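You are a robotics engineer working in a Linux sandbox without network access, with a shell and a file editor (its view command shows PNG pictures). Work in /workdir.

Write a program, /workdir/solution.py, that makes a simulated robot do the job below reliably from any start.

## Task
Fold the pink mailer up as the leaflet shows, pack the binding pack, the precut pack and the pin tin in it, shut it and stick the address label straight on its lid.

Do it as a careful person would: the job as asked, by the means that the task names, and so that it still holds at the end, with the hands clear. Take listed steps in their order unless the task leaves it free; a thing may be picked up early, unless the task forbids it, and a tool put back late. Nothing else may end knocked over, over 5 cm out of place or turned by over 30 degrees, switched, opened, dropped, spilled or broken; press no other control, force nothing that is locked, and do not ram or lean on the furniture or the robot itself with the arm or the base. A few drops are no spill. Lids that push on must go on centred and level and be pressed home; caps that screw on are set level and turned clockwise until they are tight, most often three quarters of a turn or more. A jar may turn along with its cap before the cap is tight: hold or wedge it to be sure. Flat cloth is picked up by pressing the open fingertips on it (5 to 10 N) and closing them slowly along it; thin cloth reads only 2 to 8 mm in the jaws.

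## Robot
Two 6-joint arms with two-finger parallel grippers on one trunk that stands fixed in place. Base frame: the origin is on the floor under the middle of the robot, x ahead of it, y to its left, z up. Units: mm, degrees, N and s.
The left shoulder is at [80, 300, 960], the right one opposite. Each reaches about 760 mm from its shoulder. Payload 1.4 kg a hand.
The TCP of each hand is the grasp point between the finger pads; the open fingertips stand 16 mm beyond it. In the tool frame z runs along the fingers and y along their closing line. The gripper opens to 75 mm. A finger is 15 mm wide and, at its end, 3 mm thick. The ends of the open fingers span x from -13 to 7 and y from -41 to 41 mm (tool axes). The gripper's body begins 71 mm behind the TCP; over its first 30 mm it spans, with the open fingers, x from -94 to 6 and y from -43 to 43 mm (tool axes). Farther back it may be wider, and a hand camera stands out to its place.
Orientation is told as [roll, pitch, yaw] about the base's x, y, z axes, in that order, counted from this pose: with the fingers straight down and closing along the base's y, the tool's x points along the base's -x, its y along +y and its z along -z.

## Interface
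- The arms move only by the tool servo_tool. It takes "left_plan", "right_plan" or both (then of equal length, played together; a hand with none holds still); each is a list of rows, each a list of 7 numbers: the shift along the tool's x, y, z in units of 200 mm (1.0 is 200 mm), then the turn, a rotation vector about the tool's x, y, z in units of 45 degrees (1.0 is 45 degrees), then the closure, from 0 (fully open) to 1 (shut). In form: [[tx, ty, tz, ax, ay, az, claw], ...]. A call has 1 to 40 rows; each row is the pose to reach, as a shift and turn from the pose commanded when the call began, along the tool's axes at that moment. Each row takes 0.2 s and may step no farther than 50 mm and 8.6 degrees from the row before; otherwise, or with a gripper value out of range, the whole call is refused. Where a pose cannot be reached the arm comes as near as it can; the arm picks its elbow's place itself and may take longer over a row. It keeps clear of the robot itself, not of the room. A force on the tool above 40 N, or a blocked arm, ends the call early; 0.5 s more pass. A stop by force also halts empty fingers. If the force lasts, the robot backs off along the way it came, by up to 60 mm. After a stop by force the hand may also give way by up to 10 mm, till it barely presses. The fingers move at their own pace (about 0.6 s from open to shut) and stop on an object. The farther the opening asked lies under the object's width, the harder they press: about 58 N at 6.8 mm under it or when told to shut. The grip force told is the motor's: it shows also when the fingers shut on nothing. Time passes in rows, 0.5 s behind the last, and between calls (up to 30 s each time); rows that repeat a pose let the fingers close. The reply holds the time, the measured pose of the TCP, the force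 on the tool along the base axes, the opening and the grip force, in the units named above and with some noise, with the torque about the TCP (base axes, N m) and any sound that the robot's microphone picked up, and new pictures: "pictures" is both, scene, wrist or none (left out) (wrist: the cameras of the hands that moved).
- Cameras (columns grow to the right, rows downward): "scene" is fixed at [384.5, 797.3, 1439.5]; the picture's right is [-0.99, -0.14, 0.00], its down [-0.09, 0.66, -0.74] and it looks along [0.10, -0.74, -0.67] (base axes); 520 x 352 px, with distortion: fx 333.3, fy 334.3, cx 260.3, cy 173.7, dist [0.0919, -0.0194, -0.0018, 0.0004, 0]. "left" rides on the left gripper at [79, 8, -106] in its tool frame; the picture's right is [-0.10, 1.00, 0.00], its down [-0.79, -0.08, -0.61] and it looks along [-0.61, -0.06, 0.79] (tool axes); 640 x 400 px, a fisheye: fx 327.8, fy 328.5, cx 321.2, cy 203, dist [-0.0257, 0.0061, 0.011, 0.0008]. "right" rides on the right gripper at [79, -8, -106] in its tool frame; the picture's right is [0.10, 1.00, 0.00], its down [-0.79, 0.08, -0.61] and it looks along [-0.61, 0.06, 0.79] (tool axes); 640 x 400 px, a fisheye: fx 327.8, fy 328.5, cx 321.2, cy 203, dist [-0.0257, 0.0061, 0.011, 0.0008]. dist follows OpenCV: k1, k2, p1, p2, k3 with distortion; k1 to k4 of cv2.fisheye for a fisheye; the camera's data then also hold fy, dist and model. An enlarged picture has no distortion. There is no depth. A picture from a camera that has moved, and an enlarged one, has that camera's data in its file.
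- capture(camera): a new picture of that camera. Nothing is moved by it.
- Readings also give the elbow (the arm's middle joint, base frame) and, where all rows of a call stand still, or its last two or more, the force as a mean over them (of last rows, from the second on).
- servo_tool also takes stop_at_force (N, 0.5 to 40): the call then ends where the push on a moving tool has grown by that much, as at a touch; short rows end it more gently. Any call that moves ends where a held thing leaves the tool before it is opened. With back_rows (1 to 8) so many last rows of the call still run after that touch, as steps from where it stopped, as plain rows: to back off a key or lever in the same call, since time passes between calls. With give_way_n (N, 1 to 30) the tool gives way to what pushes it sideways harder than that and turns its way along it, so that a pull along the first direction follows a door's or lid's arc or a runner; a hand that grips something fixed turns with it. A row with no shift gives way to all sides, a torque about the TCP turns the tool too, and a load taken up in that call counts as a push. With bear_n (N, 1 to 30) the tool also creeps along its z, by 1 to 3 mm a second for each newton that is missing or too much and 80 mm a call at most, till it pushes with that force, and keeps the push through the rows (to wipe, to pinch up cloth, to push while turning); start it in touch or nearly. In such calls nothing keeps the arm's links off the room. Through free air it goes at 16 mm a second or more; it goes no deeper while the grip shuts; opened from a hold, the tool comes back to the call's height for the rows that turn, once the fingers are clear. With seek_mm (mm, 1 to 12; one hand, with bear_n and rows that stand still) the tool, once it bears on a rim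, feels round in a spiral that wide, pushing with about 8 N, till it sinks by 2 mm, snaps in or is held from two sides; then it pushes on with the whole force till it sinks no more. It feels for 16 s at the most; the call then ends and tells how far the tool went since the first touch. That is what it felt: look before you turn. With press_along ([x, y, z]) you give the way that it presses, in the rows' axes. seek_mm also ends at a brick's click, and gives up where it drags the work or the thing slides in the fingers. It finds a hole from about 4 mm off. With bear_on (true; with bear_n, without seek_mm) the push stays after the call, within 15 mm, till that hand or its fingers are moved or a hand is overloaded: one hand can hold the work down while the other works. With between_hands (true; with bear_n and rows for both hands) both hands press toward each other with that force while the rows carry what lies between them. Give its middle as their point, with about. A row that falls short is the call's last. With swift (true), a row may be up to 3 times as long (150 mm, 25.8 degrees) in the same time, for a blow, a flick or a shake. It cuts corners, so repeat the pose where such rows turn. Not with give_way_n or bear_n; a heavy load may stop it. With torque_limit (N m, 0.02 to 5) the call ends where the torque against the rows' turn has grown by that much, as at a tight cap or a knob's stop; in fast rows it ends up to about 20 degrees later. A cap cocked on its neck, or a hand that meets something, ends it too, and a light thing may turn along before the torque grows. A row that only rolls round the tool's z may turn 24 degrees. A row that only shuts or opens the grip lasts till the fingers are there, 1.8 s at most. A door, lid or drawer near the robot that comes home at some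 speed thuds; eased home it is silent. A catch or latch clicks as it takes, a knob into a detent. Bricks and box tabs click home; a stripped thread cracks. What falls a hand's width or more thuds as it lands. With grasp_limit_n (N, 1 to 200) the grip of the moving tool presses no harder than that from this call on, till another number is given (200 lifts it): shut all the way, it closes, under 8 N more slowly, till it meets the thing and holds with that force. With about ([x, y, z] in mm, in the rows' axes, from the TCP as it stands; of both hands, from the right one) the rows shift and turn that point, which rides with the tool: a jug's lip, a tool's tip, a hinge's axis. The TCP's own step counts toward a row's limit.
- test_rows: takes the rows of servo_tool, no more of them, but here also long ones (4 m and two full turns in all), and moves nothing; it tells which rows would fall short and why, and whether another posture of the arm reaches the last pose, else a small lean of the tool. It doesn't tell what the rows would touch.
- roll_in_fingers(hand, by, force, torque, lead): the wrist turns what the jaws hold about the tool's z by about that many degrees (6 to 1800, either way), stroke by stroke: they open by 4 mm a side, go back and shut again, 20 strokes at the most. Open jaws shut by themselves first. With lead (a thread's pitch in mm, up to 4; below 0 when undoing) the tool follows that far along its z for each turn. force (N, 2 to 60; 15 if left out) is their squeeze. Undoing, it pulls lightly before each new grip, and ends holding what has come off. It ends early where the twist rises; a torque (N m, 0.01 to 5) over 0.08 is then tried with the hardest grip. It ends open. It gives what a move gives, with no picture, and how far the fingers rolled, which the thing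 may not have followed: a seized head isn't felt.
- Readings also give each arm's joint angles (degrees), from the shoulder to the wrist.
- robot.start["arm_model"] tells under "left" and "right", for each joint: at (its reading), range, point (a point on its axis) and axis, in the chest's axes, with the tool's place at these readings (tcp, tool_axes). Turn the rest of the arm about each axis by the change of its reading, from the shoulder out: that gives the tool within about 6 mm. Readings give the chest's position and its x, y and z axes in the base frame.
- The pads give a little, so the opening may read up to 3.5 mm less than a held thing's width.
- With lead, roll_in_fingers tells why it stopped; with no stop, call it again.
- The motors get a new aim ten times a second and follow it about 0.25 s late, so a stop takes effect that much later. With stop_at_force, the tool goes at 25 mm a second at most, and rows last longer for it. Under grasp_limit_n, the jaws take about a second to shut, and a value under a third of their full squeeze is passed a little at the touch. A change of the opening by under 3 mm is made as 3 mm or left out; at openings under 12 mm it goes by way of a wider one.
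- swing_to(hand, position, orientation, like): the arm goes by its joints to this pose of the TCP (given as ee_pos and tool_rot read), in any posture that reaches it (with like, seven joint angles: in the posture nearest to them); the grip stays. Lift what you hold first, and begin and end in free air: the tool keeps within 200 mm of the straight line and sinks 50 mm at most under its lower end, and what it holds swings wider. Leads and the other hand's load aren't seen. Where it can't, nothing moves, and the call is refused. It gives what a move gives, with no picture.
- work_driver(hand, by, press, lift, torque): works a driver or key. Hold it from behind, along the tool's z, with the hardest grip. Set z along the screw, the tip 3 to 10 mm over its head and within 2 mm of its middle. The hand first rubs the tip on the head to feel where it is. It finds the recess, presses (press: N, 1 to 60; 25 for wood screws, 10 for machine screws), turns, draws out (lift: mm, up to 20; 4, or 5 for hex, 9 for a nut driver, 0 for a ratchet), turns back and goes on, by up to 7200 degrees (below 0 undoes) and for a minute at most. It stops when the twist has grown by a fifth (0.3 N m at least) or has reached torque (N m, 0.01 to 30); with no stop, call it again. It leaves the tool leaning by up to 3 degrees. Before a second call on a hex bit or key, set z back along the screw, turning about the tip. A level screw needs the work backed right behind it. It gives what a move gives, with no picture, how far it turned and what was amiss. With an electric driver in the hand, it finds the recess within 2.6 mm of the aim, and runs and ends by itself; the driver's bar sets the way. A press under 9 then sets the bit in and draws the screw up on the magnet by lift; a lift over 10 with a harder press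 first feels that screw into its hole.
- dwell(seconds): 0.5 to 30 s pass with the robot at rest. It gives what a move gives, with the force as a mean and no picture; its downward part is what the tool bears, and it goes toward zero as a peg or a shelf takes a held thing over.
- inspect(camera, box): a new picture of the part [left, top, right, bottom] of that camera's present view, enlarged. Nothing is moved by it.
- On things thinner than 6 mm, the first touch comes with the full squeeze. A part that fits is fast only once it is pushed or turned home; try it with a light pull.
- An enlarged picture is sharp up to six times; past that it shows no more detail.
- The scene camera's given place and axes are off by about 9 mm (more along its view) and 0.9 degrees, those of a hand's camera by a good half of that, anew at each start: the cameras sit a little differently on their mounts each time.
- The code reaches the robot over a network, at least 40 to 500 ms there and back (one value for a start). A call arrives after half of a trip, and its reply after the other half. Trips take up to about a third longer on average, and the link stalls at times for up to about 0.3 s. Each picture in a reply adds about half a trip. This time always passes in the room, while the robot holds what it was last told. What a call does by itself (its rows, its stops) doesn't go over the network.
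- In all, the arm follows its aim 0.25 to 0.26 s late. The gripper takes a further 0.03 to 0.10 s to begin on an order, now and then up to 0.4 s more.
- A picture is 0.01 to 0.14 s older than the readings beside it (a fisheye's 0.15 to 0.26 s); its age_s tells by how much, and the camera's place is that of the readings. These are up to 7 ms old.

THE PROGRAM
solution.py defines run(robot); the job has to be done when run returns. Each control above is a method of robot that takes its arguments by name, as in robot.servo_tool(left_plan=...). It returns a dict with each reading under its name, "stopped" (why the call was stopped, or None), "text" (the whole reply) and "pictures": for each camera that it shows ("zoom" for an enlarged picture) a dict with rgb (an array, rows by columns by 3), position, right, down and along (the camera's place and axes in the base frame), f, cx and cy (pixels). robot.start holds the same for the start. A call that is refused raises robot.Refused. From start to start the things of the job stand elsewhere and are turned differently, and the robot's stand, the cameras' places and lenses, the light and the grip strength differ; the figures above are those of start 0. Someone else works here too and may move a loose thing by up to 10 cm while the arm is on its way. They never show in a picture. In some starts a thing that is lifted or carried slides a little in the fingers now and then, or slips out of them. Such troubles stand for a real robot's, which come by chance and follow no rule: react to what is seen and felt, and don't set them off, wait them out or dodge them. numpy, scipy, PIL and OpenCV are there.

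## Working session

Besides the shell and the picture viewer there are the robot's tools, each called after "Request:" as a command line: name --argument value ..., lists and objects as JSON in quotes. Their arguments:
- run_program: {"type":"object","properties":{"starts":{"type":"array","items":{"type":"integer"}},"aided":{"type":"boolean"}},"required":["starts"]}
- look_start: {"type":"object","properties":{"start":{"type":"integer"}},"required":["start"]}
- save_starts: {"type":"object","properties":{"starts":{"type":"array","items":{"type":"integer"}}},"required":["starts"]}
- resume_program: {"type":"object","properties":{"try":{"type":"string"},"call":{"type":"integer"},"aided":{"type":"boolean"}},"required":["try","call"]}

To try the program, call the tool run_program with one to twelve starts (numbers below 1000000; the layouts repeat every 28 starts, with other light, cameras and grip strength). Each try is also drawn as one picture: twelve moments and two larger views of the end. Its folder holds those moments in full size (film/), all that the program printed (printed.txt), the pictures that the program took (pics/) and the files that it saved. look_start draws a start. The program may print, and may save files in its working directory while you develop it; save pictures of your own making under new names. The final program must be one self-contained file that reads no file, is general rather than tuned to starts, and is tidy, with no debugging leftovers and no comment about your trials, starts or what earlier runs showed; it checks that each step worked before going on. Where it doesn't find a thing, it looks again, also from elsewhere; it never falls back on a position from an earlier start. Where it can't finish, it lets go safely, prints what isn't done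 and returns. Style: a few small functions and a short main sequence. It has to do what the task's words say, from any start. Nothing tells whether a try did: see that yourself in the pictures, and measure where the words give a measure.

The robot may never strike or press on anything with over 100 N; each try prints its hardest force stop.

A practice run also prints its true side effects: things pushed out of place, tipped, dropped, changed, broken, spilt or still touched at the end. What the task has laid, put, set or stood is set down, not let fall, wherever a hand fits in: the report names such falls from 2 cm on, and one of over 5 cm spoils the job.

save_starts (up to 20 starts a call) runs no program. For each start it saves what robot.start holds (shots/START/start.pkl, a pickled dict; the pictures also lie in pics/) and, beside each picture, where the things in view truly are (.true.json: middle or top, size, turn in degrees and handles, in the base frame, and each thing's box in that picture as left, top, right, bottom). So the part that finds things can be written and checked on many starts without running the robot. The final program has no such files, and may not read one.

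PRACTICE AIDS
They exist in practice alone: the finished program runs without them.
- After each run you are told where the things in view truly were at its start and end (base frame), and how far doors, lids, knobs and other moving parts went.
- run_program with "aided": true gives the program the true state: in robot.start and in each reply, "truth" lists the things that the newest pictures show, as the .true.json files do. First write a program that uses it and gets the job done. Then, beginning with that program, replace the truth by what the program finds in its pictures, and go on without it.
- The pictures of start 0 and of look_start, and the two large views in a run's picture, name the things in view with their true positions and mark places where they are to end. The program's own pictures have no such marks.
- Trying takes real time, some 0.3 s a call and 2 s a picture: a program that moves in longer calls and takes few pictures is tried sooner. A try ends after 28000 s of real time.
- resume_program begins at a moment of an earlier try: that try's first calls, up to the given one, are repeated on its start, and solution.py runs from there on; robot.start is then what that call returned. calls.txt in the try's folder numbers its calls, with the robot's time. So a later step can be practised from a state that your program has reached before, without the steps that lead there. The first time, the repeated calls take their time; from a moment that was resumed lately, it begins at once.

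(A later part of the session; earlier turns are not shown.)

```bash
cd /workdir && cat final/k_packs.py final/m_lid.py
```

```text
# ---------------------------------------------------------------- moving the packs

def grasps(headings, rakes):
    """Tool poses in a pack's frame."""
    return at(7 * UP, lean(*grid(headings, rakes).T))


def grasp_ease(hand, pack, T, grasp):
    things, gap = hand.rig.things(pack), min(pack.width(grasp) + 20, 75)
    return np.min([ease(hand, backed(T @ grasp, way), gap, things) for way in (0, 90)], 0)


def packing_ease(rig, pack, T):
    """How well the pack can be taken from these poses in the way it goes into the box."""
    return np.max([grasp_ease(rig.hand(pack.side), pack, T, G) for G in grasps(pack.across, [pack.rake])], 0)


def pick(hand, pack, grasp):
    rig, width = hand.rig, pack.width(grasp)
    hand.travel(backed(pack.T @ grasp, 90), min(width + 20, 75))
    expected = pack.T
    if not pack.find([hand_view(hand)], pack.T[:2, 3], (150, 150)):
        find_pack(rig, pack)
    if norm(change(expected, pack.T)) > 25:
        raise Failed(f'the {pack.name} has been moved')
    T = pack.T @ grasp
    hand.reach(backed(T, 25), 3)
    hand.reach(T)
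    if not width - 6 < hand.pinch(12) < width + 3:
        raise Failed(f'the {pack.name} is not between the fingers')
    hand.load, pack.T = functools.partial(put_on_table, hand, pack, grasp, pack.T), None
    hand.move(backed(T, 25), backed(T, 55), step=20, careful=True)


def put(hand, pack, grasp, T, off):
    """Sets the pack down at T; off gives the poses on the way there and back."""
    width = pack.width(grasp)
    hand.reach(off(T @ grasp, 25), 3, careful=True)
    if hand.opening() < width - 6:
        raise Failed(f'the {pack.name} has slipped out')
    hand.reach(lifted(T @ grasp, 1))
    hand.set_gap(width + 6)
    hand.load = None
    hand.move(off(T @ grasp, 100), step=20)


def put_on_table(hand, pack, grasp, T):
    hand.travel(backed(T @ grasp, 55), load=45)
    put(hand, pack, grasp, T, backed)
    pack.T = T
    if not pack.find([hand_view(hand)], T[:2, 3], (60, 60)):
        find_pack(hand.rig, pack)


def free_room(rig, pack, places, busy):
    """How far a pack at these places stays from the busy points, other things and the table's edges."""
    front, left = rig.bench.inside(places)
    others = [other.points() for other in rig.loose_packs() if other is not pack]
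    away = cKDTree(np.vstack([busy, *others])[:, :2]).query(places[..., :2])[0]
    return np.min([away, rig.bench.room(places), front + 15, abs(left) + 20], 0) - norm(pack.size[:2]) / 2


def park(rig, pack, busy):
    """Moves a pack to where it is out of the way and easy to take."""
    if pack.T is None:
        find_pack(rig, pack)
    if min(free_room(rig, pack, pack.T[:3, 3], busy) / 25, packing_ease(rig, pack, pack.T)) > 0.6:
        return
    places = grid(range(220, 720, 20), range(-560, 640, 20), [TABLE])
    room = np.minimum(free_room(rig, pack, places, busy) / 25, 1.5)
    roomy = room >= min(1, np.sort(room)[-60])
    T = lying(*places[roomy, :2].T[..., None], np.arange(0, 360, 30))
    worth = np.minimum(room[roomy, None], packing_ease(rig, pack, T))
    worth = np.minimum(worth, 1.5) - norm(T[..., :3, 3] - pack.T[:3, 3]) / 1000
    order = np.argsort(-worth, None)[:300]
    T, worth, options = T.reshape(-1, 4, 4)[order], worth.ravel()[order], []
    for hand, grasp in itertools.product(rig.hands, grasps(range(0, 360, 90), (0, 15, 30, 45))):
        if pack.width(grasp) < 62:
            scores = np.minimum(grasp_ease(hand, pack, T, grasp), min(grasp_ease(hand, pack, pack.T, grasp), 1.5))
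            scores = np.minimum(scores, worth) + 0.1 * (scores + worth) - pack.width(grasp) / 500
            options.append((scores.max(), hand, grasp, T[scores.argmax()]))
    _, hand, grasp, goal = max(options, key=lambda option: option[0])
    hand.other.rest()
    pick(hand, pack, grasp)
    put_on_table(hand, pack, grasp, goal)


def move_aside(rig, pack):
    """Moves a pack out of the way of the blank and the hands."""
    spaces = [STAGES[name].space(rig, M) for name, M in rig.places.items()]
    swept = apply(drag_path(rig, rig.places['front'], ()), SURFACE[::3]).reshape(-1, 3)
    park(rig, pack, np.vstack([*spaces, swept]))


# ---------------------------------------------------------------- dragging the flat blank

DRAG_SPOTS = np.array([(s * u, v, 0) for s in (1, -1) for u, v in (
    (190, 0), (124, 30), (124, -30), (115, 86), (115, -86), (110, 185), (50, -90), (50, 205), (50, 150), (50, 90),
    (50, 262), (60, 30), (60, -30), (15, 0))])


def drag_path(rig, goal, packs):
    """Poses that lead the mailer to the goal, in a bow round whatever stands on the table."""
    tree = cKDTree(np.vstack([rig.bench.feet] + [pack.points() for pack in packs])[:, :2])
    outline = placed(folded(rig.box.angles), RIM_PANEL[::5], RIM[::5])
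    first, last, t = rig.box.M @ pose(HEART), goal @ pose(HEART), np.linspace(0, 1, 25)[:, None]
    turn, best = wrapped(yaw_of(last) - yaw_of(first)), (np.inf, None)
    for *bow, turn in grid(*[range(-120, 121, 40)] * 2, (turn, turn - 360 * np.sign(turn))):
        hearts = first[:3, 3] * (1 - t) + last[:3, 3] * t + vec(*bow, 0) * np.minimum(1.5 * sin(180 * t), 1)
        path = lying(*hearts[:, :2].T, yaw_of(first) + turn * t[:, 0]) @ pose(-HEART)
        rim = apply(path, outline)
        room = tree.query(rim[..., :2], distance_upper_bound=25)[0].min(1)
        room = np.min([room, rig.bench.inside(hearts)[0] - 70, 590 - hearts[:, 0]], 0)
        way = np.r_[0, norm(np.diff(rim, axis=0)).max(1).cumsum()]
        wanted = np.minimum(np.minimum(room[0] + 0.15 * way, room[-1] + 0.15 * (way[-1] - way)), 25)
        best = min(best, (way[-1] + 40 * np.maximum(wanted - room, 0).mean(), path), key=lambda tried: tried[0])
    return best[1]


def drag_tracks(rig, path):
    """How well the hands can follow two spots of the blank along a path, their common tilt, and the spots' tracks."""
    tracks, things, options = np.swapaxes(apply(path, DRAG_SPOTS), 0, 1), rig.things(rig.box), []
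    apart, span = (tracks[:, None, :, 1] - tracks[:, :, 1]).min(2), norm(DRAG_SPOTS[:, None] - DRAG_SPOTS)
    for tilt in (-3, 10, 22):
        poses = [at(tracks, lean(-25 * hand.side, tilt)) for hand in rig.hands]
        scores = [np.minimum(ease(hand, T, 0, things) - 0.3, (rig.bench.inside(tracks)[0] - 15) / 20).min(1)
                  for hand, T in zip(rig.hands, poses)]
        worth = np.minimum(np.minimum(np.minimum.outer(*scores), (apart - 110) / 30), 1)
        pairs = np.unravel_index(np.argsort(-worth - span / 500, None)[:60], worth.shape)
        gaps = arm_gap(*(hand.shapes(hand.solve(T[k])[0]) for hand, T, k in zip(rig.hands, poses, pairs))).min(1)
        worth = np.minimum(worth[pairs], gaps / 25)
        best = (worth + span[pairs] / 500).argmax()
        options.append((worth[best] - tilt / 60, tilt, {hand: tracks[k[best]] for hand, k in zip(rig.hands, pairs)}))
    return max(options, key=lambda option: option[0])


def drag(rig, tilt, tracks):
    """Drags the blank with the shut fingers of both hands, pressed on it, along their tracks."""
    aims, count = {hand: track[0] for hand, track in tracks.items()}, len(tracks[rig.left])
    bear = {'bear_n': 1.5, 'press_along': (lean(0, tilt).T @ -UP).tolist()}

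    def above(hand, height):
        return at(aims[hand] + height * UP, lean(-25 * hand.side, tilt))

    def go(heights, **options):
        rig.move({hand: [above(hand, height) for height in heights] for hand in rig.hands}, **options)

    def tip(hand):
        return apply(hand.pose(), TIP) * (1, 1, 0) + TABLE * UP

    for hand in sorted(rig.hands, key=lambda hand: hand.side * (tip(hand) - aims[hand])[1]):
        hand.travel(above(hand, 50), 0)
    go((15, 0), step=15)
    go((0,), hold=5, **bear)
    tracks = {hand: track + tip(hand) - track[0] for hand, track in tracks.items()}
    for k in range(1, count + 7):
        lags = {hand: track[min(k, count - 1)] - tip(hand) for hand, track in tracks.items()}
        if k >= count and max(map(norm, lags.values())) < 4:
            break
        aims = {hand: aims[hand] + lag * min(0.8, 35 / (norm(lag) + 1e-9)) for hand, lag in lags.items()}
        go((0,), step=4, hold=1, **bear)
    aims = {hand: tip(hand) for hand in rig.hands}
    go((5, 60), step=15)
    for hand in rig.hands:
        hand.settle()


def drag_to_edge(rig):
    """Drags the blank, stroke by stroke, to where its front wall can be raised."""
    stage, goal = STAGES['front'], rig.places['front']
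    enough = min(stage.ease(rig, goal), 1) - 0.6
    for count in range(10):
        look(rig)
        if stage.ease(rig, rig.box.M) > enough - count / 30 and overhanging(rig.bench, rig.box.M) > 0.4:
            return
        path = drag_path(rig, goal, rig.loose_packs())
        way = np.r_[0, norm(np.diff(apply(path, DRAG_SPOTS[[1, 16]]), axis=0)).max(1).cumsum()]
        strokes = []
        for length in np.minimum(way[-1], (200, 130, 70)):
            part = path[abs(way - np.linspace(0, length, int(length / 30) + 2)[:, None]).argmin(1)]
            worth, *stroke = drag_tracks(rig, np.array([*part[:-1], between(part[0], part[-1], 1.1, HEART)]))
            strokes.append((worth + length / 300, stroke, part[-1]))
        _, stroke, end = max(strokes, key=lambda option: option[0])
        drag(rig, *stroke)
        rig.box.M = end
    raise Failed('the blank could not be dragged to the edge of the table')


# ---------------------------------------------------------------- packing

def place_box(rig):
    """Has the open box stand free where it can be packed and shut."""
    stage, place = STAGES['lid'], rig.places['lid']
    look(rig)
    if stage.ease(rig, rig.box.M) < min(stage.ease(rig, place), 1) - 0.5:
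        hold_wall(rig.left, place)
    release(rig.left)


def lies_in_box(hand, pack):
    views = approach(hand, lifted(slot(pack), 100), hand.gap)
    inside = apply(hand.rig.box.M, level(np.arange(-84, 85, 2), np.arange(-54, 55, 2), 16))
    return max(view.plan(pack.shows(view), inside).mean() for view in views) > 0.03


def stow(rig, pack):
    """Puts a pack into its slot in the box."""
    hand = rig.hand(pack.side)
    place_box(rig)
    hand.other.rest()
    if pack.T is None:
        if lies_in_box(hand, pack):
            return
        find_pack(rig, pack)
    if packing_ease(rig, pack, pack.T) < 0.2:
        park(rig, pack, rig.box.points())
        hand.other.rest()
    grasp = max(grasps(pack.across, [pack.rake]), key=lambda G: grasp_ease(hand, pack, pack.T, G))
    pick(hand, pack, grasp)
    approach(hand, lifted(slot(pack), 95), 0, 45)
    put(hand, pack, grasp, rig.box.M @ slot(pack) @ inv(grasp), lifted)
    if not lies_in_box(hand, pack):
        raise Failed(f'the {pack.name} is not in the box')


# ---------------------------------------------------------------- the lid

def hold_lid(rig, lid):
    """Has the left hand hold the lid, across its flat wing, at this angle."""
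    left, box = rig.left, rig.box
    if not left.hold:
        rig.right.rest()
        place_box(rig)
        take_hold(left, 'lid', lambda angles: lid_clamp(angles['lid']), 40, 90)
    left.move(*[box.M @ lid_clamp(angle) for angle in sweep(box.angles['lid'], lid, 8)], step=15, hold=1)
    left.grip = lid_clamp(lid)
    left.reach(box.M @ left.grip, 3)
    box.expect({'lid': lid}, 4)


def wrap_flap(hand, name, peak):
    """Pushes a flap of the lid round with one finger, and pinches it over against the other."""
    rig, box, holder = hand.rig, hand.rig.box, hand.other
    approach(hand, *flap_entry(name, box.angles)[0])
    angles, held = box.angles, inv(holder.pose()) @ box.M
    hand.move(*[(box.M @ T, gap) for T, gap in flap_entry(name, angles)], step=20)
    box.expect({name: 45}, 25)
    stops = [flap_stop(name, angles, a, np.interp(a, (peak - 35, peak - 5), (26, 0))) for a in sweep(angles[name], peak, 15)]
    hand.steer(stops, lambda: holder.pose() @ held, limit=5, within=5)
    note_peak(rig)
    rig.wait(30)
    leave = [(box.M @ T, gap) for T, gap, _ in (flap_stop(name, angles, share * peak) for share in (0.86, 0.7, 0.52))]
    hand.move(*leave, (backed(leave[-1][0], 45), 74), step=15)
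    box.expect({name: 0.6 * peak}, 8)
    box.expect({'lid': angles['lid']}, 4)
    look(rig, hand)


def fold_flap(hand, name, wanted):
    box, peak = hand.rig.box, wanted / 0.6
    for _ in range(4):
        if box.angles[name] < wanted - 6:
            wrap_flap(hand, name, peak)
            peak = min(peak + np.clip((wanted - box.angles[name]) / 0.6, 5, 15), 175)
    check(box, name, wanted - 8, 115)


def fold_tuck(rig):
    hold_lid(rig, 15)
    fold_flap(rig.right, 'tuck', 70)


def fold_right_wing(rig):
    hold_lid(rig, -8)
    fold_flap(rig.right, 'right wing', 92)


def fold_left_wing(rig):
    look(rig)
    take_hold(rig.right, 'tuck', lambda angles: tuck_clamp(angles['lid'], angles['tuck']), 40, 55)
    release(rig.left)
    fold_flap(rig.left, 'left wing', 92)


def hook_lid(rig):
    """Pinches the tuck in against the lid, and leads it down behind the front wall."""
    left, right, box = rig.left, rig.right, rig.box
    off = bear_on_wall(left, 15) if box.angles['lid'] > 25 else ()
    T, gap, _ = hook_stop(box.angles['lid'], box.angles['tuck'], 18, 6)
    approach(right, backed(T, 25), gap)
    lid, tuck = box.angles['lid'], box.angles['tuck']
    T, gap, _ = hook_stop(lid, tuck, 18, 6)
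    right.move((box.M @ T, gap), step=15, hold=1)
    pinched = np.clip(52, lid, lid + 22)
    stops = [hook_stop(lid + (pinched - lid) * t * t, tuck + (119 - tuck) * min(1.3 * t, 1), 18 - 22 * t)
             for t in (0.25, 0.45, 0.62, 0.8, 1)]
    stops += [hook_stop(angle, 119, np.interp(angle, (40, 65), (-4, 0))) for angle in sweep(pinched, 72, 9)[1:]]
    box.expect({'lid': 45}, 25)
    right.steer(stops, box.M, limit=3, within=3, step=8)
    note_peak(rig)
    if off:
        left.move(*off, step=10)


def shut(rig):
    right, box = rig.right, rig.box
    rig.left.rest()
    release(right)
    box.expect({'lid': box.angles['lid']}, 8)
    look(rig, right)
    if box.angles['lid'] < 70:
        hook_lid(rig)
    else:
        approach(right, lifted(lid_press(73)[0], 20), 40)
    pad, T = finger(-27), box.M @ lid_press(90)[0]
    right.steer([lid_press(angle) for angle in (73, 75, 78, 83, 90)], box.M, limit=3, within=3, point=pad, step=8)
    for force in (4, 8, 14):
        right.move(right.loaded(T, -force * UP, pad), hold=2)
    right.move(T, lifted(T, 90), step=15)
    box.expect({'lid': 90, 'tuck': 90}, 4)
    rig.wait(10)
    if not is_shut(rig):
        raise Failed(f"the lid stands at {box.angles['lid']:.0f} degrees")


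def is_shut(rig):
    rig.rest()
    rig.box.expect({'lid': rig.box.angles['lid']}, 8)
    look(rig)
    return 85 < rig.box.angles['lid'] < 98
```

```bash
cd /workdir && cat final/l_walls.py
```

```text
# ---------------------------------------------------------------- holding the mailer

def approach(hand, T, gap, load=0):
    """Goes to a pose in the mailer's frame and looks from there; follows the mailer if it has been moved."""
    for _ in range(3):
        hand.travel(hand.rig.box.M @ T, gap, load)
        views = look(hand.rig, hand)
        if norm(change(hand.target(), hand.rig.box.M @ T)) < 25:
            return views
    raise Failed('the mailer does not stay in its place')


def holds(hand, name):
    return hand.hold is not None and hand.hold[0] == name


def take_hold(hand, name, grip, gap=30, way=60, thickness=1.4):
    """Takes hold of the mailer; grip gives the tool's pose in the mailer's frame for the creases' angles."""
    box = hand.rig.box
    if holds(hand, name):
        return
    release(hand)
    approach(hand, backed(grip(box.angles), way), gap)
    hand.reach(backed(box.M @ grip(box.angles), way - 20), 3)
    hand.reach(box.M @ grip(box.angles))
    if not 0.5 * thickness < hand.pinch(25) < thickness + 2:
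        raise Failed(f'the {hand.name} hand missed the {name}')
    hand.hold, hand.grip = (name, gap, way), inv(box.M) @ hand.target()


def release(hand):
    if hand.hold:
        (_, gap, way), hand.hold, T = hand.hold, None, hand.rig.box.M @ hand.grip
        hand.move(T, (T, gap), hold=2)
        hand.move(backed(T, way), step=20)


def carry(hand, goal):
    """Slides the held mailer to another place."""
    box = hand.rig.box
    if norm(change(box.M, goal)) > 10:
        path = drag_path(hand.rig, goal, hand.rig.loose_packs())
        hand.move(*lifted(path[2::2] @ hand.grip, 3), goal @ hand.grip, hold=1)
        box.M = goal


def bear(hand, force):
    """Presses the held mailer on the table."""
    hand.move(hand.loaded(hand.rig.box.M @ hand.grip, -force * UP), step=10, hold=1)


def sweep(first, last, step):
    return np.linspace(first, last, int(abs(last - first) / step) + 2)


def check(box, name, low, high):
    if not low <= box.angles[name] <= high:
        raise Failed(f'the {name} crease stands at {box.angles[name]:.0f} degrees')


# ---------------------------------------------------------------- the front and back walls

def tipping(rig):
    """Where the left hand presses on the overhanging corner, and the attitude that keeps it clear of the stand."""
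    corner = apply(inv(rig.bench.frame) @ rig.box.M, CORNER)
    corner[0] = max(corner[0], -20)
    corner, attitudes = apply(rig.bench.frame, corner), lean(*grid(range(180, 226, 15), (10, 20, 30), (60, 75, 90)).T)
    scores = np.min([ease(rig.left, at(corner + height * UP, attitudes), 0, rig.things()) for height in (40, -20)], 0)
    return corner, attitudes[(np.minimum(scores, 1.5) - attitudes[:, 2, 2]).argmax()]


def tip_blank(rig, corner, attitude):
    """Presses the overhanging corner down until the front wall is off the table; returns the blank's pose then."""
    left, M, push = rig.left, rig.box.M, None
    sagging = {'left outer': -6, 'left top': -11, 'left inner': -11}
    left.reach(at(corner + 8 * UP, attitude))
    for first, last in ((0, 32), (37, 44)):
        turns = rig.bench.frame @ pose(R=rot(Y, -sweep(first, last, 9))) @ inv(rig.bench.frame)
        push = left.steer([(at(p, attitude), 0, XYZ) for p in apply(turns, corner)], push=push, limit=5, within=2.5, hold=1)
        guesses = [M @ pose(-7 * X) @ about(220 * X, Y, roll) @ about(290 * Y, X, -pitch) for roll in (1, 3) for pitch in (2, 5)]
        views = [scene_view(rig, rig.box.points()), hand_view(rig.right)]
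        seen = max((Estimate(views, guess, rig.box.angles | sagging, (10, 10, 10, 4, 4, 4), dict.fromkeys(sagging, 4), 20)
                    for guess in guesses), key=lambda e: e.seen)
        note_tip(rig, M, seen)
        if seen.agreement > 0.45 and apply(seen.M, FRONT.point(61, 0))[2] > TABLE + (16 if first else 24):
            return seen.M
    raise Failed('the blank did not tip')


def get_under_front(rig):
    """Slips the right hand's fingers under the front wall while the left hand tips the blank."""
    left, right, box = rig.left, rig.right, rig.box
    drag_to_edge(rig)
    left.rest()
    right.travel(box.M @ under_front(-45, 30), 0)
    left.travel(lifted(at(*tipping(rig)), 40), 0)
    look(rig, left, right)
    if overhanging(rig.bench, box.M) < 0:
        raise Failed('the blank has been moved')
    corner, attitude = tipping(rig)
    raised = tip_blank(rig, corner, attitude)
    M = lying(*raised[:2, 3], yaw_of(raised))
    right.reach(M @ under_front(-20))
    right.reach(M @ under_front(20))
    right.reach(M @ under_front(20, 18))
    left.move(at(corner, attitude), at(corner + 50 * UP, attitude), step=5)
    box.M = between(box.M, M, 0.5)
    box.expect({'front': 20}, 8)


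def fold_front(rig):
    left, right, box = rig.left, rig.right, rig.box
    look(rig)
    if box.angles['front'] < 13:
        get_under_front(rig)
    else:
        start = front_stop(box.angles['front'], min(0.4 * box.angles['front'], 25))[0]
        approach(right, pose((0, -45, 15)) @ start, 0)
        right.move(box.M @ pose(-30 * Y) @ start, box.M @ start, step=10)
    left.travel(lifted(box.M @ FLOOR_PRESS, 60), 0)
    left.move(box.M @ FLOOR_PRESS, left.loaded(box.M @ FLOOR_PRESS, -22 * UP), step=10, hold=1)
    look(rig, left, right)
    check(box, 'front', 10, 100)
    stops = [front_stop(angle) for angle in sweep(box.angles['front'], 142, 13)]
    box.expect({'front': 45}, 20)
    right.steer(stops, box.M, limit=8, within=5)
    note_peak(rig)
    rig.wait(30)
    right.move(*[box.M @ front_stop(angle)[0] for angle in sweep(130, 70, 12)], box.M @ front_stop(70, 25)[0], step=15)
    left.move(box.M @ FLOOR_PRESS, lifted(box.M @ FLOOR_PRESS, 90), step=15)
    box.expect({'front': 82}, 8)
    look(rig, left, right)
    check(box, 'front', 68, 100)
    left.rest()


def take_front(rig, name, grip):
    """Takes hold of the front wall as it leans, and sets it upright."""
    right, box = rig.right, rig.box

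    def leaning(angles):
        return about(FRONT.origin, X, 88 - angles['front']) @ grip

    if not holds(right, name):
        release(right)
        box.expect({'front': min(box.angles['front'], 84)}, 7)
        take_hold(right, name, leaning)
        right.grip = about(FRONT.origin, X, box.angles['front'] - 88) @ right.grip
        right.move(box.M @ right.grip)
    box.expect({'front': 88}, 3)


def hold_front(rig, place):
    """Has the right hand hold the front wall, with the mailer at one of its places."""
    right, things = rig.right, rig.things(rig.box)
    if not right.hold and ease(right, rig.box.M @ FRONT_GRIP, 30, things) < 0.8:
        path = drag_path(rig, place, rig.loose_packs())
        take_front(rig, 'middle of the front wall', FIRST_GRIP)
        carry(right, path[np.minimum(*(ease(right, path @ grip, 30, things) for grip in (FIRST_GRIP, FRONT_GRIP))).argmax()])
    take_front(rig, 'front wall', FRONT_GRIP)
    carry(right, place)


def take_lid(rig):
    """Tips the blank by its front wall, takes the lid's corner and lays the floor down again."""
    left, right, box = rig.left, rig.right, rig.box
    back, lid = box.angles['back'], box.angles['lid']
    share = np.clip(1 - back / 20, 0, 1)
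    held, raised = box.M @ hanging(share)
    left.travel(lifted(backed(raised @ lid_grip(back, lid), 90), 60 * share), 55)
    right.move(held @ right.grip, step=10, hold=2)
    left.reach(backed(raised @ lid_grip(back, lid), 90), 3)
    note_tip(rig, raised, None)
    left.reach(raised @ lid_grip(back, lid))
    if not 0.7 < left.pinch(58) < 3.5:
        raise Failed('the left hand missed the lid')
    ts = np.linspace(0.1, 1, 10)
    lowered = [box.M @ tipped(1, 16 * share * (1 - t * t), 5 * share * (1 - t)) for t in ts]
    rig.move({left: [M @ lid_grip(back + 35 * share * t, lid + 5 * share * t) for M, t in zip(lowered, ts)],
              right: [M @ right.grip for M in lowered]})


def fold_back(rig):
    left, right, box = rig.left, rig.right, rig.box
    if box.angles['back'] >= 85:
        return
    hold_front(rig, rig.places['back'])
    look(rig)
    take_lid(rig)
    bear(right, 12)
    keys = [key for key in BACK_FOLD if key[0] > box.angles['back']]
    box.expect({'back': 45, 'lid': -20}, 20)
    left.steer([(lid_grip(*key), 0, [Y, UP]) for key in keys], box.M, limit=13, within=5)
    note_peak(rig)
    rig.wait(30)
    left.steer([(lid_grip(*key), 0, [Y, UP]) for key in ((150, -72), (130, -56), (110, -40), (97, -25))], box.M, limit=10, within=6)
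    T = box.M @ lid_grip(92, -30)
    left.move(T, (T, 50), hold=2)
    left.move(backed(T, 100))
    box.expect({'back': 90, 'lid': -40}, 8)
    box.expect({'left back ear': -25, 'right back ear': -25}, 12)
    look(rig, left)
    check(box, 'back', 85, 104)


# ---------------------------------------------------------------- the ears and the side walls

def push_ear(hand, wall, peak):
    rig, box, name = hand.rig, hand.rig.box, f'{hand.name} {wall} ear'

    def stop(*where):
        return ear_stop(hand.side, wall, box.angles, *where)

    first = box.angles[name]
    start = box.M @ (stop(first, 48, 22) if first < 30 else stop(first, 40, 14))[0]
    hand.travel(lifted(backed(start, 60), 40), 0)
    hand.move(backed(start, 60), start, step=20)
    stops, leave = [stop(angle) for angle in (*sweep(first, peak, 17), peak)], [stop(a)[0] for a in (peak - 30, 100, 65)]
    box.expect({name: 45}, 25)
    hand.steer(stops, box.M)
    note_peak(rig)
    rig.wait(30)
    hand.move(*box.M @ leave, backed(box.M @ leave[-1], 70))
    box.expect({name: 86}, 8)
    box.expect({wall: box.angles[wall]}, 4)
    look(rig, hand)


def fold_ear(hand, wall):
    box, name, peak = hand.rig.box, f'{hand.name} {wall} ear', 150
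    for _ in range(4):
        if box.angles[name] < 84:
            push_ear(hand, wall, peak)
            peak = min(peak + np.clip((89 - box.angles[name]) / 0.6, 6, 18), 178)
    check(box, name, 80, 108)


def get_under_side(hand):
    """Slips the fingers under the flat side wall while the other hand tips the mailer; returns the keys that follow."""
    rig, box, side, holder = hand.rig, hand.rig.box, hand.side, hand.other
    hand.travel(lifted(box.M @ beside_wall(side, 150, 12), 80), 0)
    hand.move(box.M @ beside_wall(side, 150, 12), step=20)
    holder.move(box.M @ tipped(side, 8, 2, 150 if side > 0 else 93) @ holder.grip, step=10, hold=2)
    hand.move(box.M @ beside_wall(side, 107, 6), step=15)
    rig.move({hand: [box.M @ roll_stop(side, *key)[0] for key in ROLL_KEYS[:2]],
              holder: [box.M @ holder.grip, holder.loaded(box.M @ holder.grip, -8 * UP)]}, step=10)
    return ROLL_KEYS[2:]


def get_over_side(hand, outer, inner):
    """Brings the open fingers over a side wall that has sprung back half way; returns the keys that follow."""
    first = (outer, inner - 20, 40, min(105 - outer, 50), 25, 60, 1.5)
    T, gap, _ = roll_stop(hand.side, *first)
    hand.travel(backed(hand.rig.box.M @ T, 70), gap)
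    hand.move(hand.rig.box.M @ T, step=15)
    return np.vstack([first, ROLL_KEYS[ROLL_KEYS[:, 1] > np.clip(inner + 40, 80, 160)]])


def lock_side(hand):
    """Squeezes the rolled wall and draws it down until its tabs click into the floor."""
    rig, M, side = hand.rig, hand.rig.box.M, hand.side
    hand.move((M @ wall_grip(side, 14), 0), hold=6, grasp_limit_n=30)
    for force in (8, 12, 15):
        if 'click' not in rig.heard:
            hand.move(hand.loaded(M @ wall_grip(side, 12), -force * UP), step=4, hold=3, grasp_limit_n=5)
    hand.move(M @ wall_grip(side, 10), (M @ wall_grip(side, 10), 22), hold=1)
    hand.move(lifted(M @ wall_grip(side), 65), step=15)


def fold_side(hand):
    rig, box, side = hand.rig, hand.rig.box, hand.side
    creases = [side_name(side) + part for part in ('outer', 'top', 'inner')]
    outer, top, inner = map(box.angles.get, creases)
    keys = get_under_side(hand) if outer < 25 else get_over_side(hand, outer, top + inner)
    note_peak(rig)
    stops = [roll_stop(side, *key) for a, b in zip(keys, keys[1:]) for key in np.linspace(a, b, 5)[1:]]
    box.expect(dict(zip(creases, (52, 45, 45))), 15)
    rig.heard = ''
    hand.steer(stops, box.M, step=12)
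    note_peak(rig)
    if norm(change(hand.pose(), box.M @ stops[-1][0])[:3]) > 22:
        raise Failed(f'the {hand.name} wall did not roll over')
    lock_side(hand)
    if 'click' not in rig.heard:
        look(rig, hand)
        check(box, creases[0], 80, 100)


def bear_on_wall(hand, force):
    """Presses on the top of a side wall; returns the poses that lead off it."""
    T = hand.rig.box.M @ wall_press(hand.side)
    hand.travel(backed(T, 45), 2)
    hand.reach(lifted(T, 6), 1.5)
    hand.move(T, hand.loaded(T, -force * UP), step=6, hold=3)
    return [T, backed(T, 45)]


def build_side(rig, side):
    """Folds one side's ears in and rolls its wall over them, while the other hand holds the mailer."""
    hand, box, name = rig.hand(side), rig.box, side_name(side)
    if side > 0:
        hold_front(rig, rig.places['left'])
    else:
        hold_wall(rig.left, rig.places['right'])
    bear(hand.other, 8)
    look(rig, hand)
    if box.angles[name + 'outer'] < 75:
        fold_ear(hand, 'front')
        fold_ear(hand, 'back')
        fold_side(hand)
    creases = [name + part for part in ('outer', 'top', 'inner', 'front ear', 'back ear')]
    box.expect(dict.fromkeys(['front', 'back', *creases], 90), 2)
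    for force in (18, 28):
        if 'click' not in rig.heard:
            hand.move(*bear_on_wall(hand, force), step=10)
    look(rig, hand)
    check(box, name + 'outer', 82, 98)
    if 'click' not in rig.heard:
        raise Failed(f'the {name}wall did not click home')
    box.lock(creases + ['front', 'back'] * (side < 0))


def hold_wall(hand, place):
    """Has a hand hold its locked side wall, with the mailer at a place."""
    take_hold(hand, 'side wall', lambda angles: wall_grip(hand.side), 28, 65, 6)
    release(hand.other)
    hand.other.rest()
    carry(hand, place)
```

```bash
cd /workdir && cat final/n_label.py final/z_main.py final/dev.py; cat tools/b.sh tools/ed.py tools/rigs.py tools/feed.py
```

```text
# ---------------------------------------------------------------- the label

def label_pattern(height, band, front):
    """Points in a band about the label's outline, from a place near its front on: weighted up inside, down outside."""
    step = band / 3
    points = grid(np.arange(-54 + step / 2, 54, step), np.arange(69 - step / 2, front, -step), [height])
    outside = (abs(points[:, :2]) - (30, 45)).max(1)
    points, inside = points[abs(outside) < band], outside[abs(outside) < band] < 0
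    return points, np.where(inside, 1 / inside.sum(), -1 / (~inside).sum())


def whiteness(view, height):
    """What sets the label off from the dark feeder, or from the pink lid."""
    return np.clip((view.light / view.bright - 0.5) / 0.3 if height == FEEDER else 1 - view.pink / (2 * PINK), 0, 1)


def fit_label(view, L, height):
    """The pose near L of the label at this height, and how well its edges stand out there."""
    image, front = whiteness(view, height), -15 if height == FEEDER else -69
    for band, span in ((18, 24), (9, 8), (4.5, 3), (4.5, 1)):
        L, score = search_near([view], [image], *label_pattern(height, band, front), L, span, 0.6 * span)
    return L, score


def label_roll(hand, L):
    """The roll of the hand with which the label is best taken."""
    return max((90, -90), key=lambda roll: min(hand.solve(lifted(L, FEEDER) @ label_grasp(roll))[1], 12))


def search_label(view, places, yaws):
    return search([view], [whiteness(view, FEEDER)], *label_pattern(FEEDER, 24, -15), places, yaws)[0]


def find_label(rig):
    """Looks for the label on its feeder, and makes sure of it from near by."""
    right = rig.right
    for view in overviews(rig):
        L = search_label(view, grid(range(380, 800, 12), range(-560, 100, 12)), range(-150, -29, 10))
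        for _ in range(3):
            T = backed(lifted(L, FEEDER) @ at(0 * UP, lean(90, 42, label_roll(right, L))), 115)
            if right.solve(T)[1] < 0:
                break
            right.travel(T, 75)
            near, guess = hand_view(right), L
            L = search_label(near, L[:2, 3] + grid(*[range(-110, 111, 10)] * 2), yaw_of(L) + np.arange(-30, 31, 10))
            L, score = fit_label(near, L, FEEDER)
            note_label(rig, L, score)
            if score > 0.65 and norm(change(guess, L)) < 30:
                return L
    raise Failed('the label was not found')


def take_label(rig):
    """Peels the label off by its free end; returns the roll that the hand holds it with."""
    right, L = rig.right, find_label(rig)
    roll = label_roll(right, L)

    def beside(back, height=0):
        return L @ pose((0, -back, FEEDER + height)) @ label_grasp(roll)

    right.travel(beside(35, 45), 75)
    L, score = fit_label(hand_view(right), L, FEEDER)
    note_label(rig, L, score)
    if score < 0.45:
        raise Failed('the label has been moved')
    right.move((beside(35), 26), step=15)
    right.reach(beside(35))
    right.reach(beside(0))
    if right.pinch(25) < 0.2:
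        raise Failed('the label is not between the fingers')
    right.load = functools.partial(lay_label, right, lifted(L, FEEDER), roll)
    right.move(beside(4, 10), beside(10, 25), beside(20, 60), step=6, careful=True)
    return roll


def lay_label(hand, place, roll):
    """Lays the held label down, its far end first."""
    hand.travel(place @ label_stop(roll, 70), load=70)
    hand.load = None
    for height in (55, 42, 35, 27, 20, 13):
        hand.reach(place @ label_stop(roll, height))
        note_label(hand.rig)


def press_label(hand, u, v):
    T = hand.rig.box.M @ label_press(u, v)
    hand.move(lifted(T, 20), T, hand.loaded(T, -6 * UP), step=10, hold=2)
    return [T, lifted(T, 20)]


def stick_label(rig):
    """Lays the label on the lid, where the left hand holds it down while the right one lets go."""
    left, right, box = rig.left, rig.right, rig.box
    rig.rest()
    if fit_label(look(rig)[0], box.M, LID)[1] > 0.4:
        return
    roll = take_label(rig)
    left.travel(backed(box.M @ label_press(0, 25), 130), 75)
    approach(right, lifted(label_stop(roll, 85), LID), 0, 70)
    look(rig, left)
    if right.opening() < 0.2:
        raise Failed('the label has slipped out')
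    lay_label(right, lifted(box.M, LID), roll)
    left.travel(lifted(box.M @ label_press(0, 25), 40), 0)
    off = press_label(left, 0, 25)
    T = right.target()
    right.set_gap(6, hold=3)
    right.move(*[pose(box.M[:3, :3] @ way) @ T for way in ((0, -22, 0), (30, -28, 10), (80, -28, 27))], step=6)
    right.rest()
    left.move(*off, step=10)


def smooth_label(rig):
    approach(rig.left, lifted(label_press(18, 32), 50), 0)
    for u, v in ((18, 32), (-18, 32), (-18, 0), (0, 0), (18, 0), (18, -32), (-18, -32), (0, -35)):
        rig.left.move(*press_label(rig.left, u, v), step=10)


def check_label(rig):
    box = rig.box
    if not is_shut(rig):
        shut(rig)
    L, score = fit_label(scene_view(rig, box.points()), box.M, LID)
    u, v, *_, turn = change(box.M, L)
    note_label(rig, L, score)
    if score < 0.4:
        raise Failed('the label is not seen on the lid')
    if abs(turn) > 5 or abs(u) > 20 or abs(v) > 12:
        raise Failed(f'the label sits {np.hypot(u, v):.0f} mm off the middle and {abs(turn):.0f} degrees askew')


# ---------------------------------------------------------------- the job

def let_go(rig):
    """Sets down what the hands carry, opens them, draws them back from whatever they touch and takes them to their rests."""
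    for hand in rig.hands:
        with contextlib.suppress(Failed):
            if hand.load and hand.opening() > 0.2:
                hand.load()
        T, hand.hold, hand.load = hand.pose(), None, None
        with contextlib.suppress(Failed):
            hand.move(T, (T, min(hand.opening() + 15, 75)), hold=2)
            hand.move(*[P for P in (backed(T, 30), lifted(backed(T, 60), 20)) if ease(hand, P, 0, NOTHING) > 0.3] or [T])
        hand.settle()
    for hand in rig.hands:
        with contextlib.suppress(Failed):
            hand.rest()


def look_anew(rig):
    """Finds out how the mailer lies after a mishap."""
    try:
        look(rig)
    except Failed:
        rig.box.M = find_mailer(rig, rig.box.angles, 0.55)
        look(rig)


def attempt(rig, step, *arguments, tries=4):
    """Does a step, and does it anew if it fails."""
    for count in range(tries):
        try:
            if count and rig.bench:
                look_anew(rig)
            return step(rig, *arguments)
        except (Failed, rig.robot.Refused, ValueError) as trouble:
            print(trouble)
            let_go(rig)
    raise Failed(f'{step.__name__} failed {tries} times')


def job(rig):
    return [('find the mailer', calibrate),
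            ('find the packs', plan),
            *[(f'move the {pack.name} aside', move_aside, pack) for pack in rig.packs],
            ('raise the front wall', fold_front),
            ('raise the back wall', fold_back),
            ('build the left wall', build_side, 1),
            ('build the right wall', build_side, -1),
            *[(f'pack the {pack.name}', stow, pack) for pack in rig.packs],
            ('fold the tuck', fold_tuck),
            ('fold the right wing', fold_right_wing),
            ('fold the left wing', fold_left_wing),
            ('shut the lid', shut),
            ('stick the label on', stick_label),
            ('press the label down', smooth_label),
            ('check lid and label', check_label)]


def run(robot):
    rig = Rig(robot)
    steps = job(rig)
    with contextlib.suppress(Failed):
        while steps:
            attempt(rig, *steps[0][1:])
            del steps[0]
    let_go(rig)
    print('Not done: ' + ', '.join(step[0] for step in steps) if steps else 'The mailer is packed, shut and labelled.')

# ======== development harness (not part of the final program) ========
import resource, sys, builtins, pickle, glob, time, traceback, os, json
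np.set_printoptions(precision=1, suppress=True, linewidth=220)
LOGF = None
def say(*a):
    global LOGF
    LOGF = LOGF or open('out.txt', 'w')
    builtins.print(*a, file=LOGF, flush=True)

TNAMES = {'front wall': 'front', 'back wall': 'back', 'tuck flap': 'tuck', 'lid': 'lid'}
for s_ in ('left', 'right'):
    TNAMES.update({s_ + ' outer wall': s_ + ' outer', s_ + ' wall top': s_ + ' top', s_ + ' inner wall': s_ + ' inner', s_ + ' front ear': s_ + ' front ear', s_ + ' back ear': s_ + ' back ear', s_ + ' lid wing': s_ + ' wing'})

class Dev:
    n = 0; truth = {}; fresh = {}; log = []; rig = None; looks = []

_call = Rig.call
def dev_call(self, tool, **kw):
    Dev.n += 1; Dev.rig = self
    if Dev.n > 1500: raise RuntimeError('too many calls')
    r = _call(self, tool, **kw)
    for t in r.get('truth') or []:
        k = t['name'].replace('pink mailer ', ''); Dev.truth[k] = t; Dev.fresh[k] = Dev.n
    odd = {k: r[k] for k in r if r[k] is not None and (k in ('heard', 'stopped') or 'out of reach' in k or 'leant' in k)}
    if odd: say(f'   [{Dev.n}] ***', str(odd)[:200])
    Dev.log.append((Dev.n, tool, {k: v for k, v in kw.items() if 'plan' not in k}, {k: v for k, v in r.items() if k not in ('pictures', 'text')}, {h.name: (h.aim.copy(), h.gap) for h in self.hands}))
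    return r
Rig.call = dev_call

_photograph = photograph
def photograph(rig, camera, reply):
    v = _photograph(rig, camera, reply)
    v.note = dict(n=Dev.n, camera=camera, T=v.T.copy(), tint=rig.tints[camera], hands=[(h.joints(), h.opening()) for h in rig.hands])
    return v

def true_box():
    m = Dev.truth.get('pink mailer')
    if not m: return None, {}
    return lying(*m['centre'][:2], m['yaw']), {TNAMES[k]: t['now'] for k, t in Dev.truth.items() if k in TNAMES}

def off(M, T): return vec(*(M[:2, 3] - T[:2, 3]), wrapped(yaw_of(M) - yaw_of(T)))

def print(*a): say(f'   [{Dev.n}] !!!', *a)
def short(k): return ''.join(w[0] for w in k.split()) if ' ' in k else k
def report(rig, tag=''):
    M, A = true_box(); m = Dev.truth['pink mailer']
    say(f'[{Dev.n}] {tag} true', np.int32([*m['centre'], m['yaw'], m['tilt']]), 'off', off(rig.box.M, M), ' '.join(f'{short(k)}={v:.0f}' + (f'({rig.box.angles[k]:.0f})' if abs(rig.box.angles[k] - v) > 3 else '') for k, v in A.items() if abs(v - rig.box.angles[k]) > 3 or abs(v) > 2.5 and (abs(v - 90) > 3.5 or k.split()[-1] in ('wing', 'tuck', 'lid'))))
def peek(rig, tag=''):
    scene_view(rig, rig.box.points()); report(rig, 'peek ' + tag)
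_look = look
def look(rig, *a, **k):
    try:
        return _look(rig, *a, **k)
    except Failed:
        report(rig, 'LOOK FAILED'); raise
def note_look(rig, seen): report(rig, f'look {seen.seen}/{seen.agreement:.2f}')

def note_peak(rig):
    import inspect; peek(rig, inspect.stack()[1].function)
def note_label(rig, L=None, score=0):
    if L is None: hand_view(rig.left)
    t = Dev.truth['address label']; M = true_box()[0]
    say(f'[{Dev.n}] label', t['centre'], t['yaw'], 'tilt', t['tilt'], 'in box', apply(inv(M), t['centre']), wrapped(t['yaw'] - yaw_of(M)).round(1), *([] if L is None else ['off', off(L, lying(*t['centre'][:2], t['yaw'])), f'{score:.2f}']), 'gap', rig.right.opening())
def true_pose():
    M, A = true_box(); F = folded(A); names = [k for k in TNAMES if Dev.fresh.get(k, -9) >= Dev.n - 3 and 'wing' not in k and 'ear' not in k]
    def middle(k): o = np.array(PANELS[k][3]); return vec(*(o.min(0) + o.max(0)) / 2, 1)
    P = np.array([(0, 0, 1)] + [apply(F[NAMES.index(TNAMES[k])], middle(TNAMES[k])) for k in names]); Q = np.array([Dev.truth[k]['centre'] for k in ['pink mailer'] + names])
    return M @ nudge(least_squares(lambda x: (apply(M @ nudge(x), P) - Q).ravel(), np.zeros(6)).x)
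def note_tip(rig, guess, seen):
    if seen is None:
        hand_view(rig.left); scene_view(rig); return report(rig, f'hang {change(guess, true_pose())}')
    T = true_pose()
    report(rig, f'tip {seen.seen}/{seen.agreement:.2f} seen {change(guess, seen.M)} true {change(guess, T)} front z {apply(seen.M, FRONT.point(61, 0))[2] - TABLE:.0f} ({apply(T, FRONT.point(61, 0))[2] - TABLE:.0f})')

class Pickler(pickle.Pickler):
    def persistent_id(self, o):
        if o is Dev.rig.robot: return 'robot'
        if isinstance(o, (type, type(say))) and globals().get(o.__name__) is o and o.__module__ == say.__module__: return o.__name__
class Unpickler(pickle.Unpickler):
    def persistent_load(self, k): return self.robot if k == 'robot' else globals()[k]

def checkpoint(rig, k):
    rig.reply = {a: b for a, b in rig.reply.items() if a != 'pictures'}
    with open(f'state{Dev.n}.pkl', 'wb') as f: Pickler(f).dump((rig, k, Dev.n, Dev.truth, Dev.fresh))
    with open('states.txt', 'a') as f: builtins.print(Dev.n, *signature(rig.reply), file=f)

def signature(r): return np.r_[r['time_s'], r['left_ee_pos'], r['right_ee_pos']]
def state_for(start):
    found = [(round(norm(row[1:] - signature(start)) / 3), -int(f.split('/')[-2][:3]), f.replace('states.txt', f'state{int(row[0])}.pkl'))
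             for f in glob.glob('/workdir/runs/*/states.txt') for row in np.loadtxt(f, ndmin=2)]
    say('resumed', min(found)); return min(found)[2]

def run(robot):
    t0 = time.process_time(); first = 0
    if robot.start['time_s'] > 5:
        f = state_for(robot.start); u = Unpickler(open(f, 'rb')); u.robot = robot
        rig, first, Dev.n, Dev.truth, Dev.fresh = u.load()
        if int(f.split('/')[-2][:3]) <= 68 and first > 2: first += 2
        upgrade(rig); patch(rig)
    else:
        rig = Rig(robot)
    Dev.rig = rig
    for t in robot.start.get('truth') or []: Dev.truth[t['name'].replace('pink mailer ', '')] = t
    try:
        for k, (name, *step) in enumerate(job(rig)):
            if k < first: continue
            attempt(rig, *step, tries=TRIES)
            say(f'== {k} {name} done: call {Dev.n} t={rig.reply["time_s"]:.0f} cpu={time.process_time() - t0:.0f} mem={resource.getrusage(0).ru_maxrss // 1024}')
            checkpoint(rig, k + 1)
            if k == UNTIL: break
        else: let_go(rig); peek(rig, 'END')
    except Exception as e:
        say(f'== FAILED in {name} at call {Dev.n}:', repr(e), [f'{f.name}:{f.lineno}' for f in traceback.extract_tb(e.__traceback__)][1:])
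    finally:
        pickle.dump((Dev.log, Dev.looks), open('log.pkl', 'wb'))

RESUME = UNTIL = None
def patch(rig): pass
def upgrade(rig):
    if rig.box and not hasattr(rig.box, 'free'):
        rig.box.free = NAMES[1:]
        for side in ('left ', 'right '):
            if rig.box.angles[side + 'inner'] > 75: rig.box.lock([side + p for p in ('outer', 'top', 'inner', 'front ear', 'back ear')] + ['front', 'back'] * (side == 'right '))
    for h in rig.hands: h.home = at((70, 540 * h.side, 955), lean(88 * h.side, 0))
_put = put
def put(hand, pack, grasp, T, height):
    _put(hand, pack, grasp, T, height)
    hand_view(hand); t = Dev.truth[pack.name]
    say(f'[{Dev.n}] put', pack.name, hand.name, np.int32([*T[:2, 3], yaw_of(T)]), 'true', t['centre'], t['tilt'], 'in box', apply(inv(true_box()[0]), t['centre']))
_plan = plan
def plan(rig):
    _plan(rig); say(rig.bench.edge, rig.bench.end, [(k, np.int32([*M[:2,3],yaw_of(M)]).tolist(), round(float(STAGES[k].ease(rig,M)),1)) for k,M in rig.places.items()])
TRIES = 3
def print(*a):
    e = sys.exc_info()[1]
    say(f'   [{Dev.n}] !!!', *a, [f'{f.name}:{f.lineno}' for f in traceback.extract_tb(e.__traceback__)][1:] if e else '')
_drag_to_edge = drag_to_edge
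#!/bin/bash
# dev build: final parts + harness + overrides
cd /workdir; cat final/[a-z]_*.py final/dev.py "$@" > solution.py; python3 -m pyflakes solution.py 2>/dev/null | head; python3 -c "import solution"
def edit(p,*pairs):
    p='/workdir/final/'+p; s=open(p).read()
    for a,b in zip(pairs[::2],pairs[1::2]):
        assert s.count(a)==1,(p,a,s.count(a))
        s=s.replace(a,b)
    open(p,'w').write(s)
def cut(p,a,b,new):
    p='/workdir/final/'+p; s=open(p).read()
    i=s.index(a); j=s.index(b,i+1) if b else len(s)
    open(p,'w').write(s[:i]+new+s[j:])
exec(open('/workdir/tools/off.py').read())
def planned():
    """start -> rig just after planning, from the newest run that has it"""
    out={}
    for d in sorted(glob.glob('/workdir/runs/0[6-9]*_start*')+glob.glob('/workdir/runs/1*_start*')):
        run=int(d.split('/')[-1][:3]); st=int(d.split('start')[1])
        if run<67 or not os.path.exists(d+'/out.txt'): continue
        for line in open(d+'/out.txt'):
            if line.startswith('== 1 '): out[st]=(run,int(line.split('call ')[1].split()[0]))
    return {st:state(run,st,n)[0] for st,(run,n) in sorted(out.items())}
def ez(rig,M,pairs):
    out=[]; things=cKDTree(rig.bench.points())
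    for pair in pairs:
        poses=[(h,M@T) for h,T in zip(rig.hands,pair) if T is not None]
        s=[]
        for h,T in poses:
            q,m=h.solve(T); _,room,st=h.room(q,30,things); s.append(f'{h.name[0]}{m:.0f}/{min(st,99):.0f}'+(f'/t{room:.0f}' if room<20 else ''))
        if len(poses)==2: s.append(f'g{arm_gap(*(h.shapes(h.solve(T)[0]) for h,T in poses)):.0f}')
        out.append(' '.join(s))
    return ' | '.join(out)
def top(rig,Ms=(),angles=FLAT):
    im=np.full((300,480,3),40,np.uint8)
    dots(im,apply(rig.bench.frame,grid([0],np.arange(-600,rig.bench.end,5),[0])),(200,200,200))
    dots(im,apply(rig.bench.frame,grid(np.arange(0,600,5),[rig.bench.end],[0])),(120,120,120))
    dots(im,rig.bench.feet,(0,200,200))
    for p in rig.loose_packs(): dots(im,p.points(),(255,255,0))
    dots(im,apply(rig.box.M,RIM[::2]),(120,80,80))
    for M,c in zip(Ms,((255,100,100),(100,255,100),(100,100,255),(255,100,255),(255,255,255))): dots(im,apply(M,placed(folded(angles),RIM_PANEL,RIM)[::2]),c)
    return im
exec(open('/workdir/tools/rigs.py').read())
def fed():
    """planned rigs with the true feeder added"""
    out={}
    for s,(run,n,L,E) in sorted(pickle.load(open('/tmp/lab.pkl','rb')).items()):
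        rig=state(run,s,n)[0]; rig.bench.add_feeder(L); rig.L=L; out[s]=rig
    return out
```

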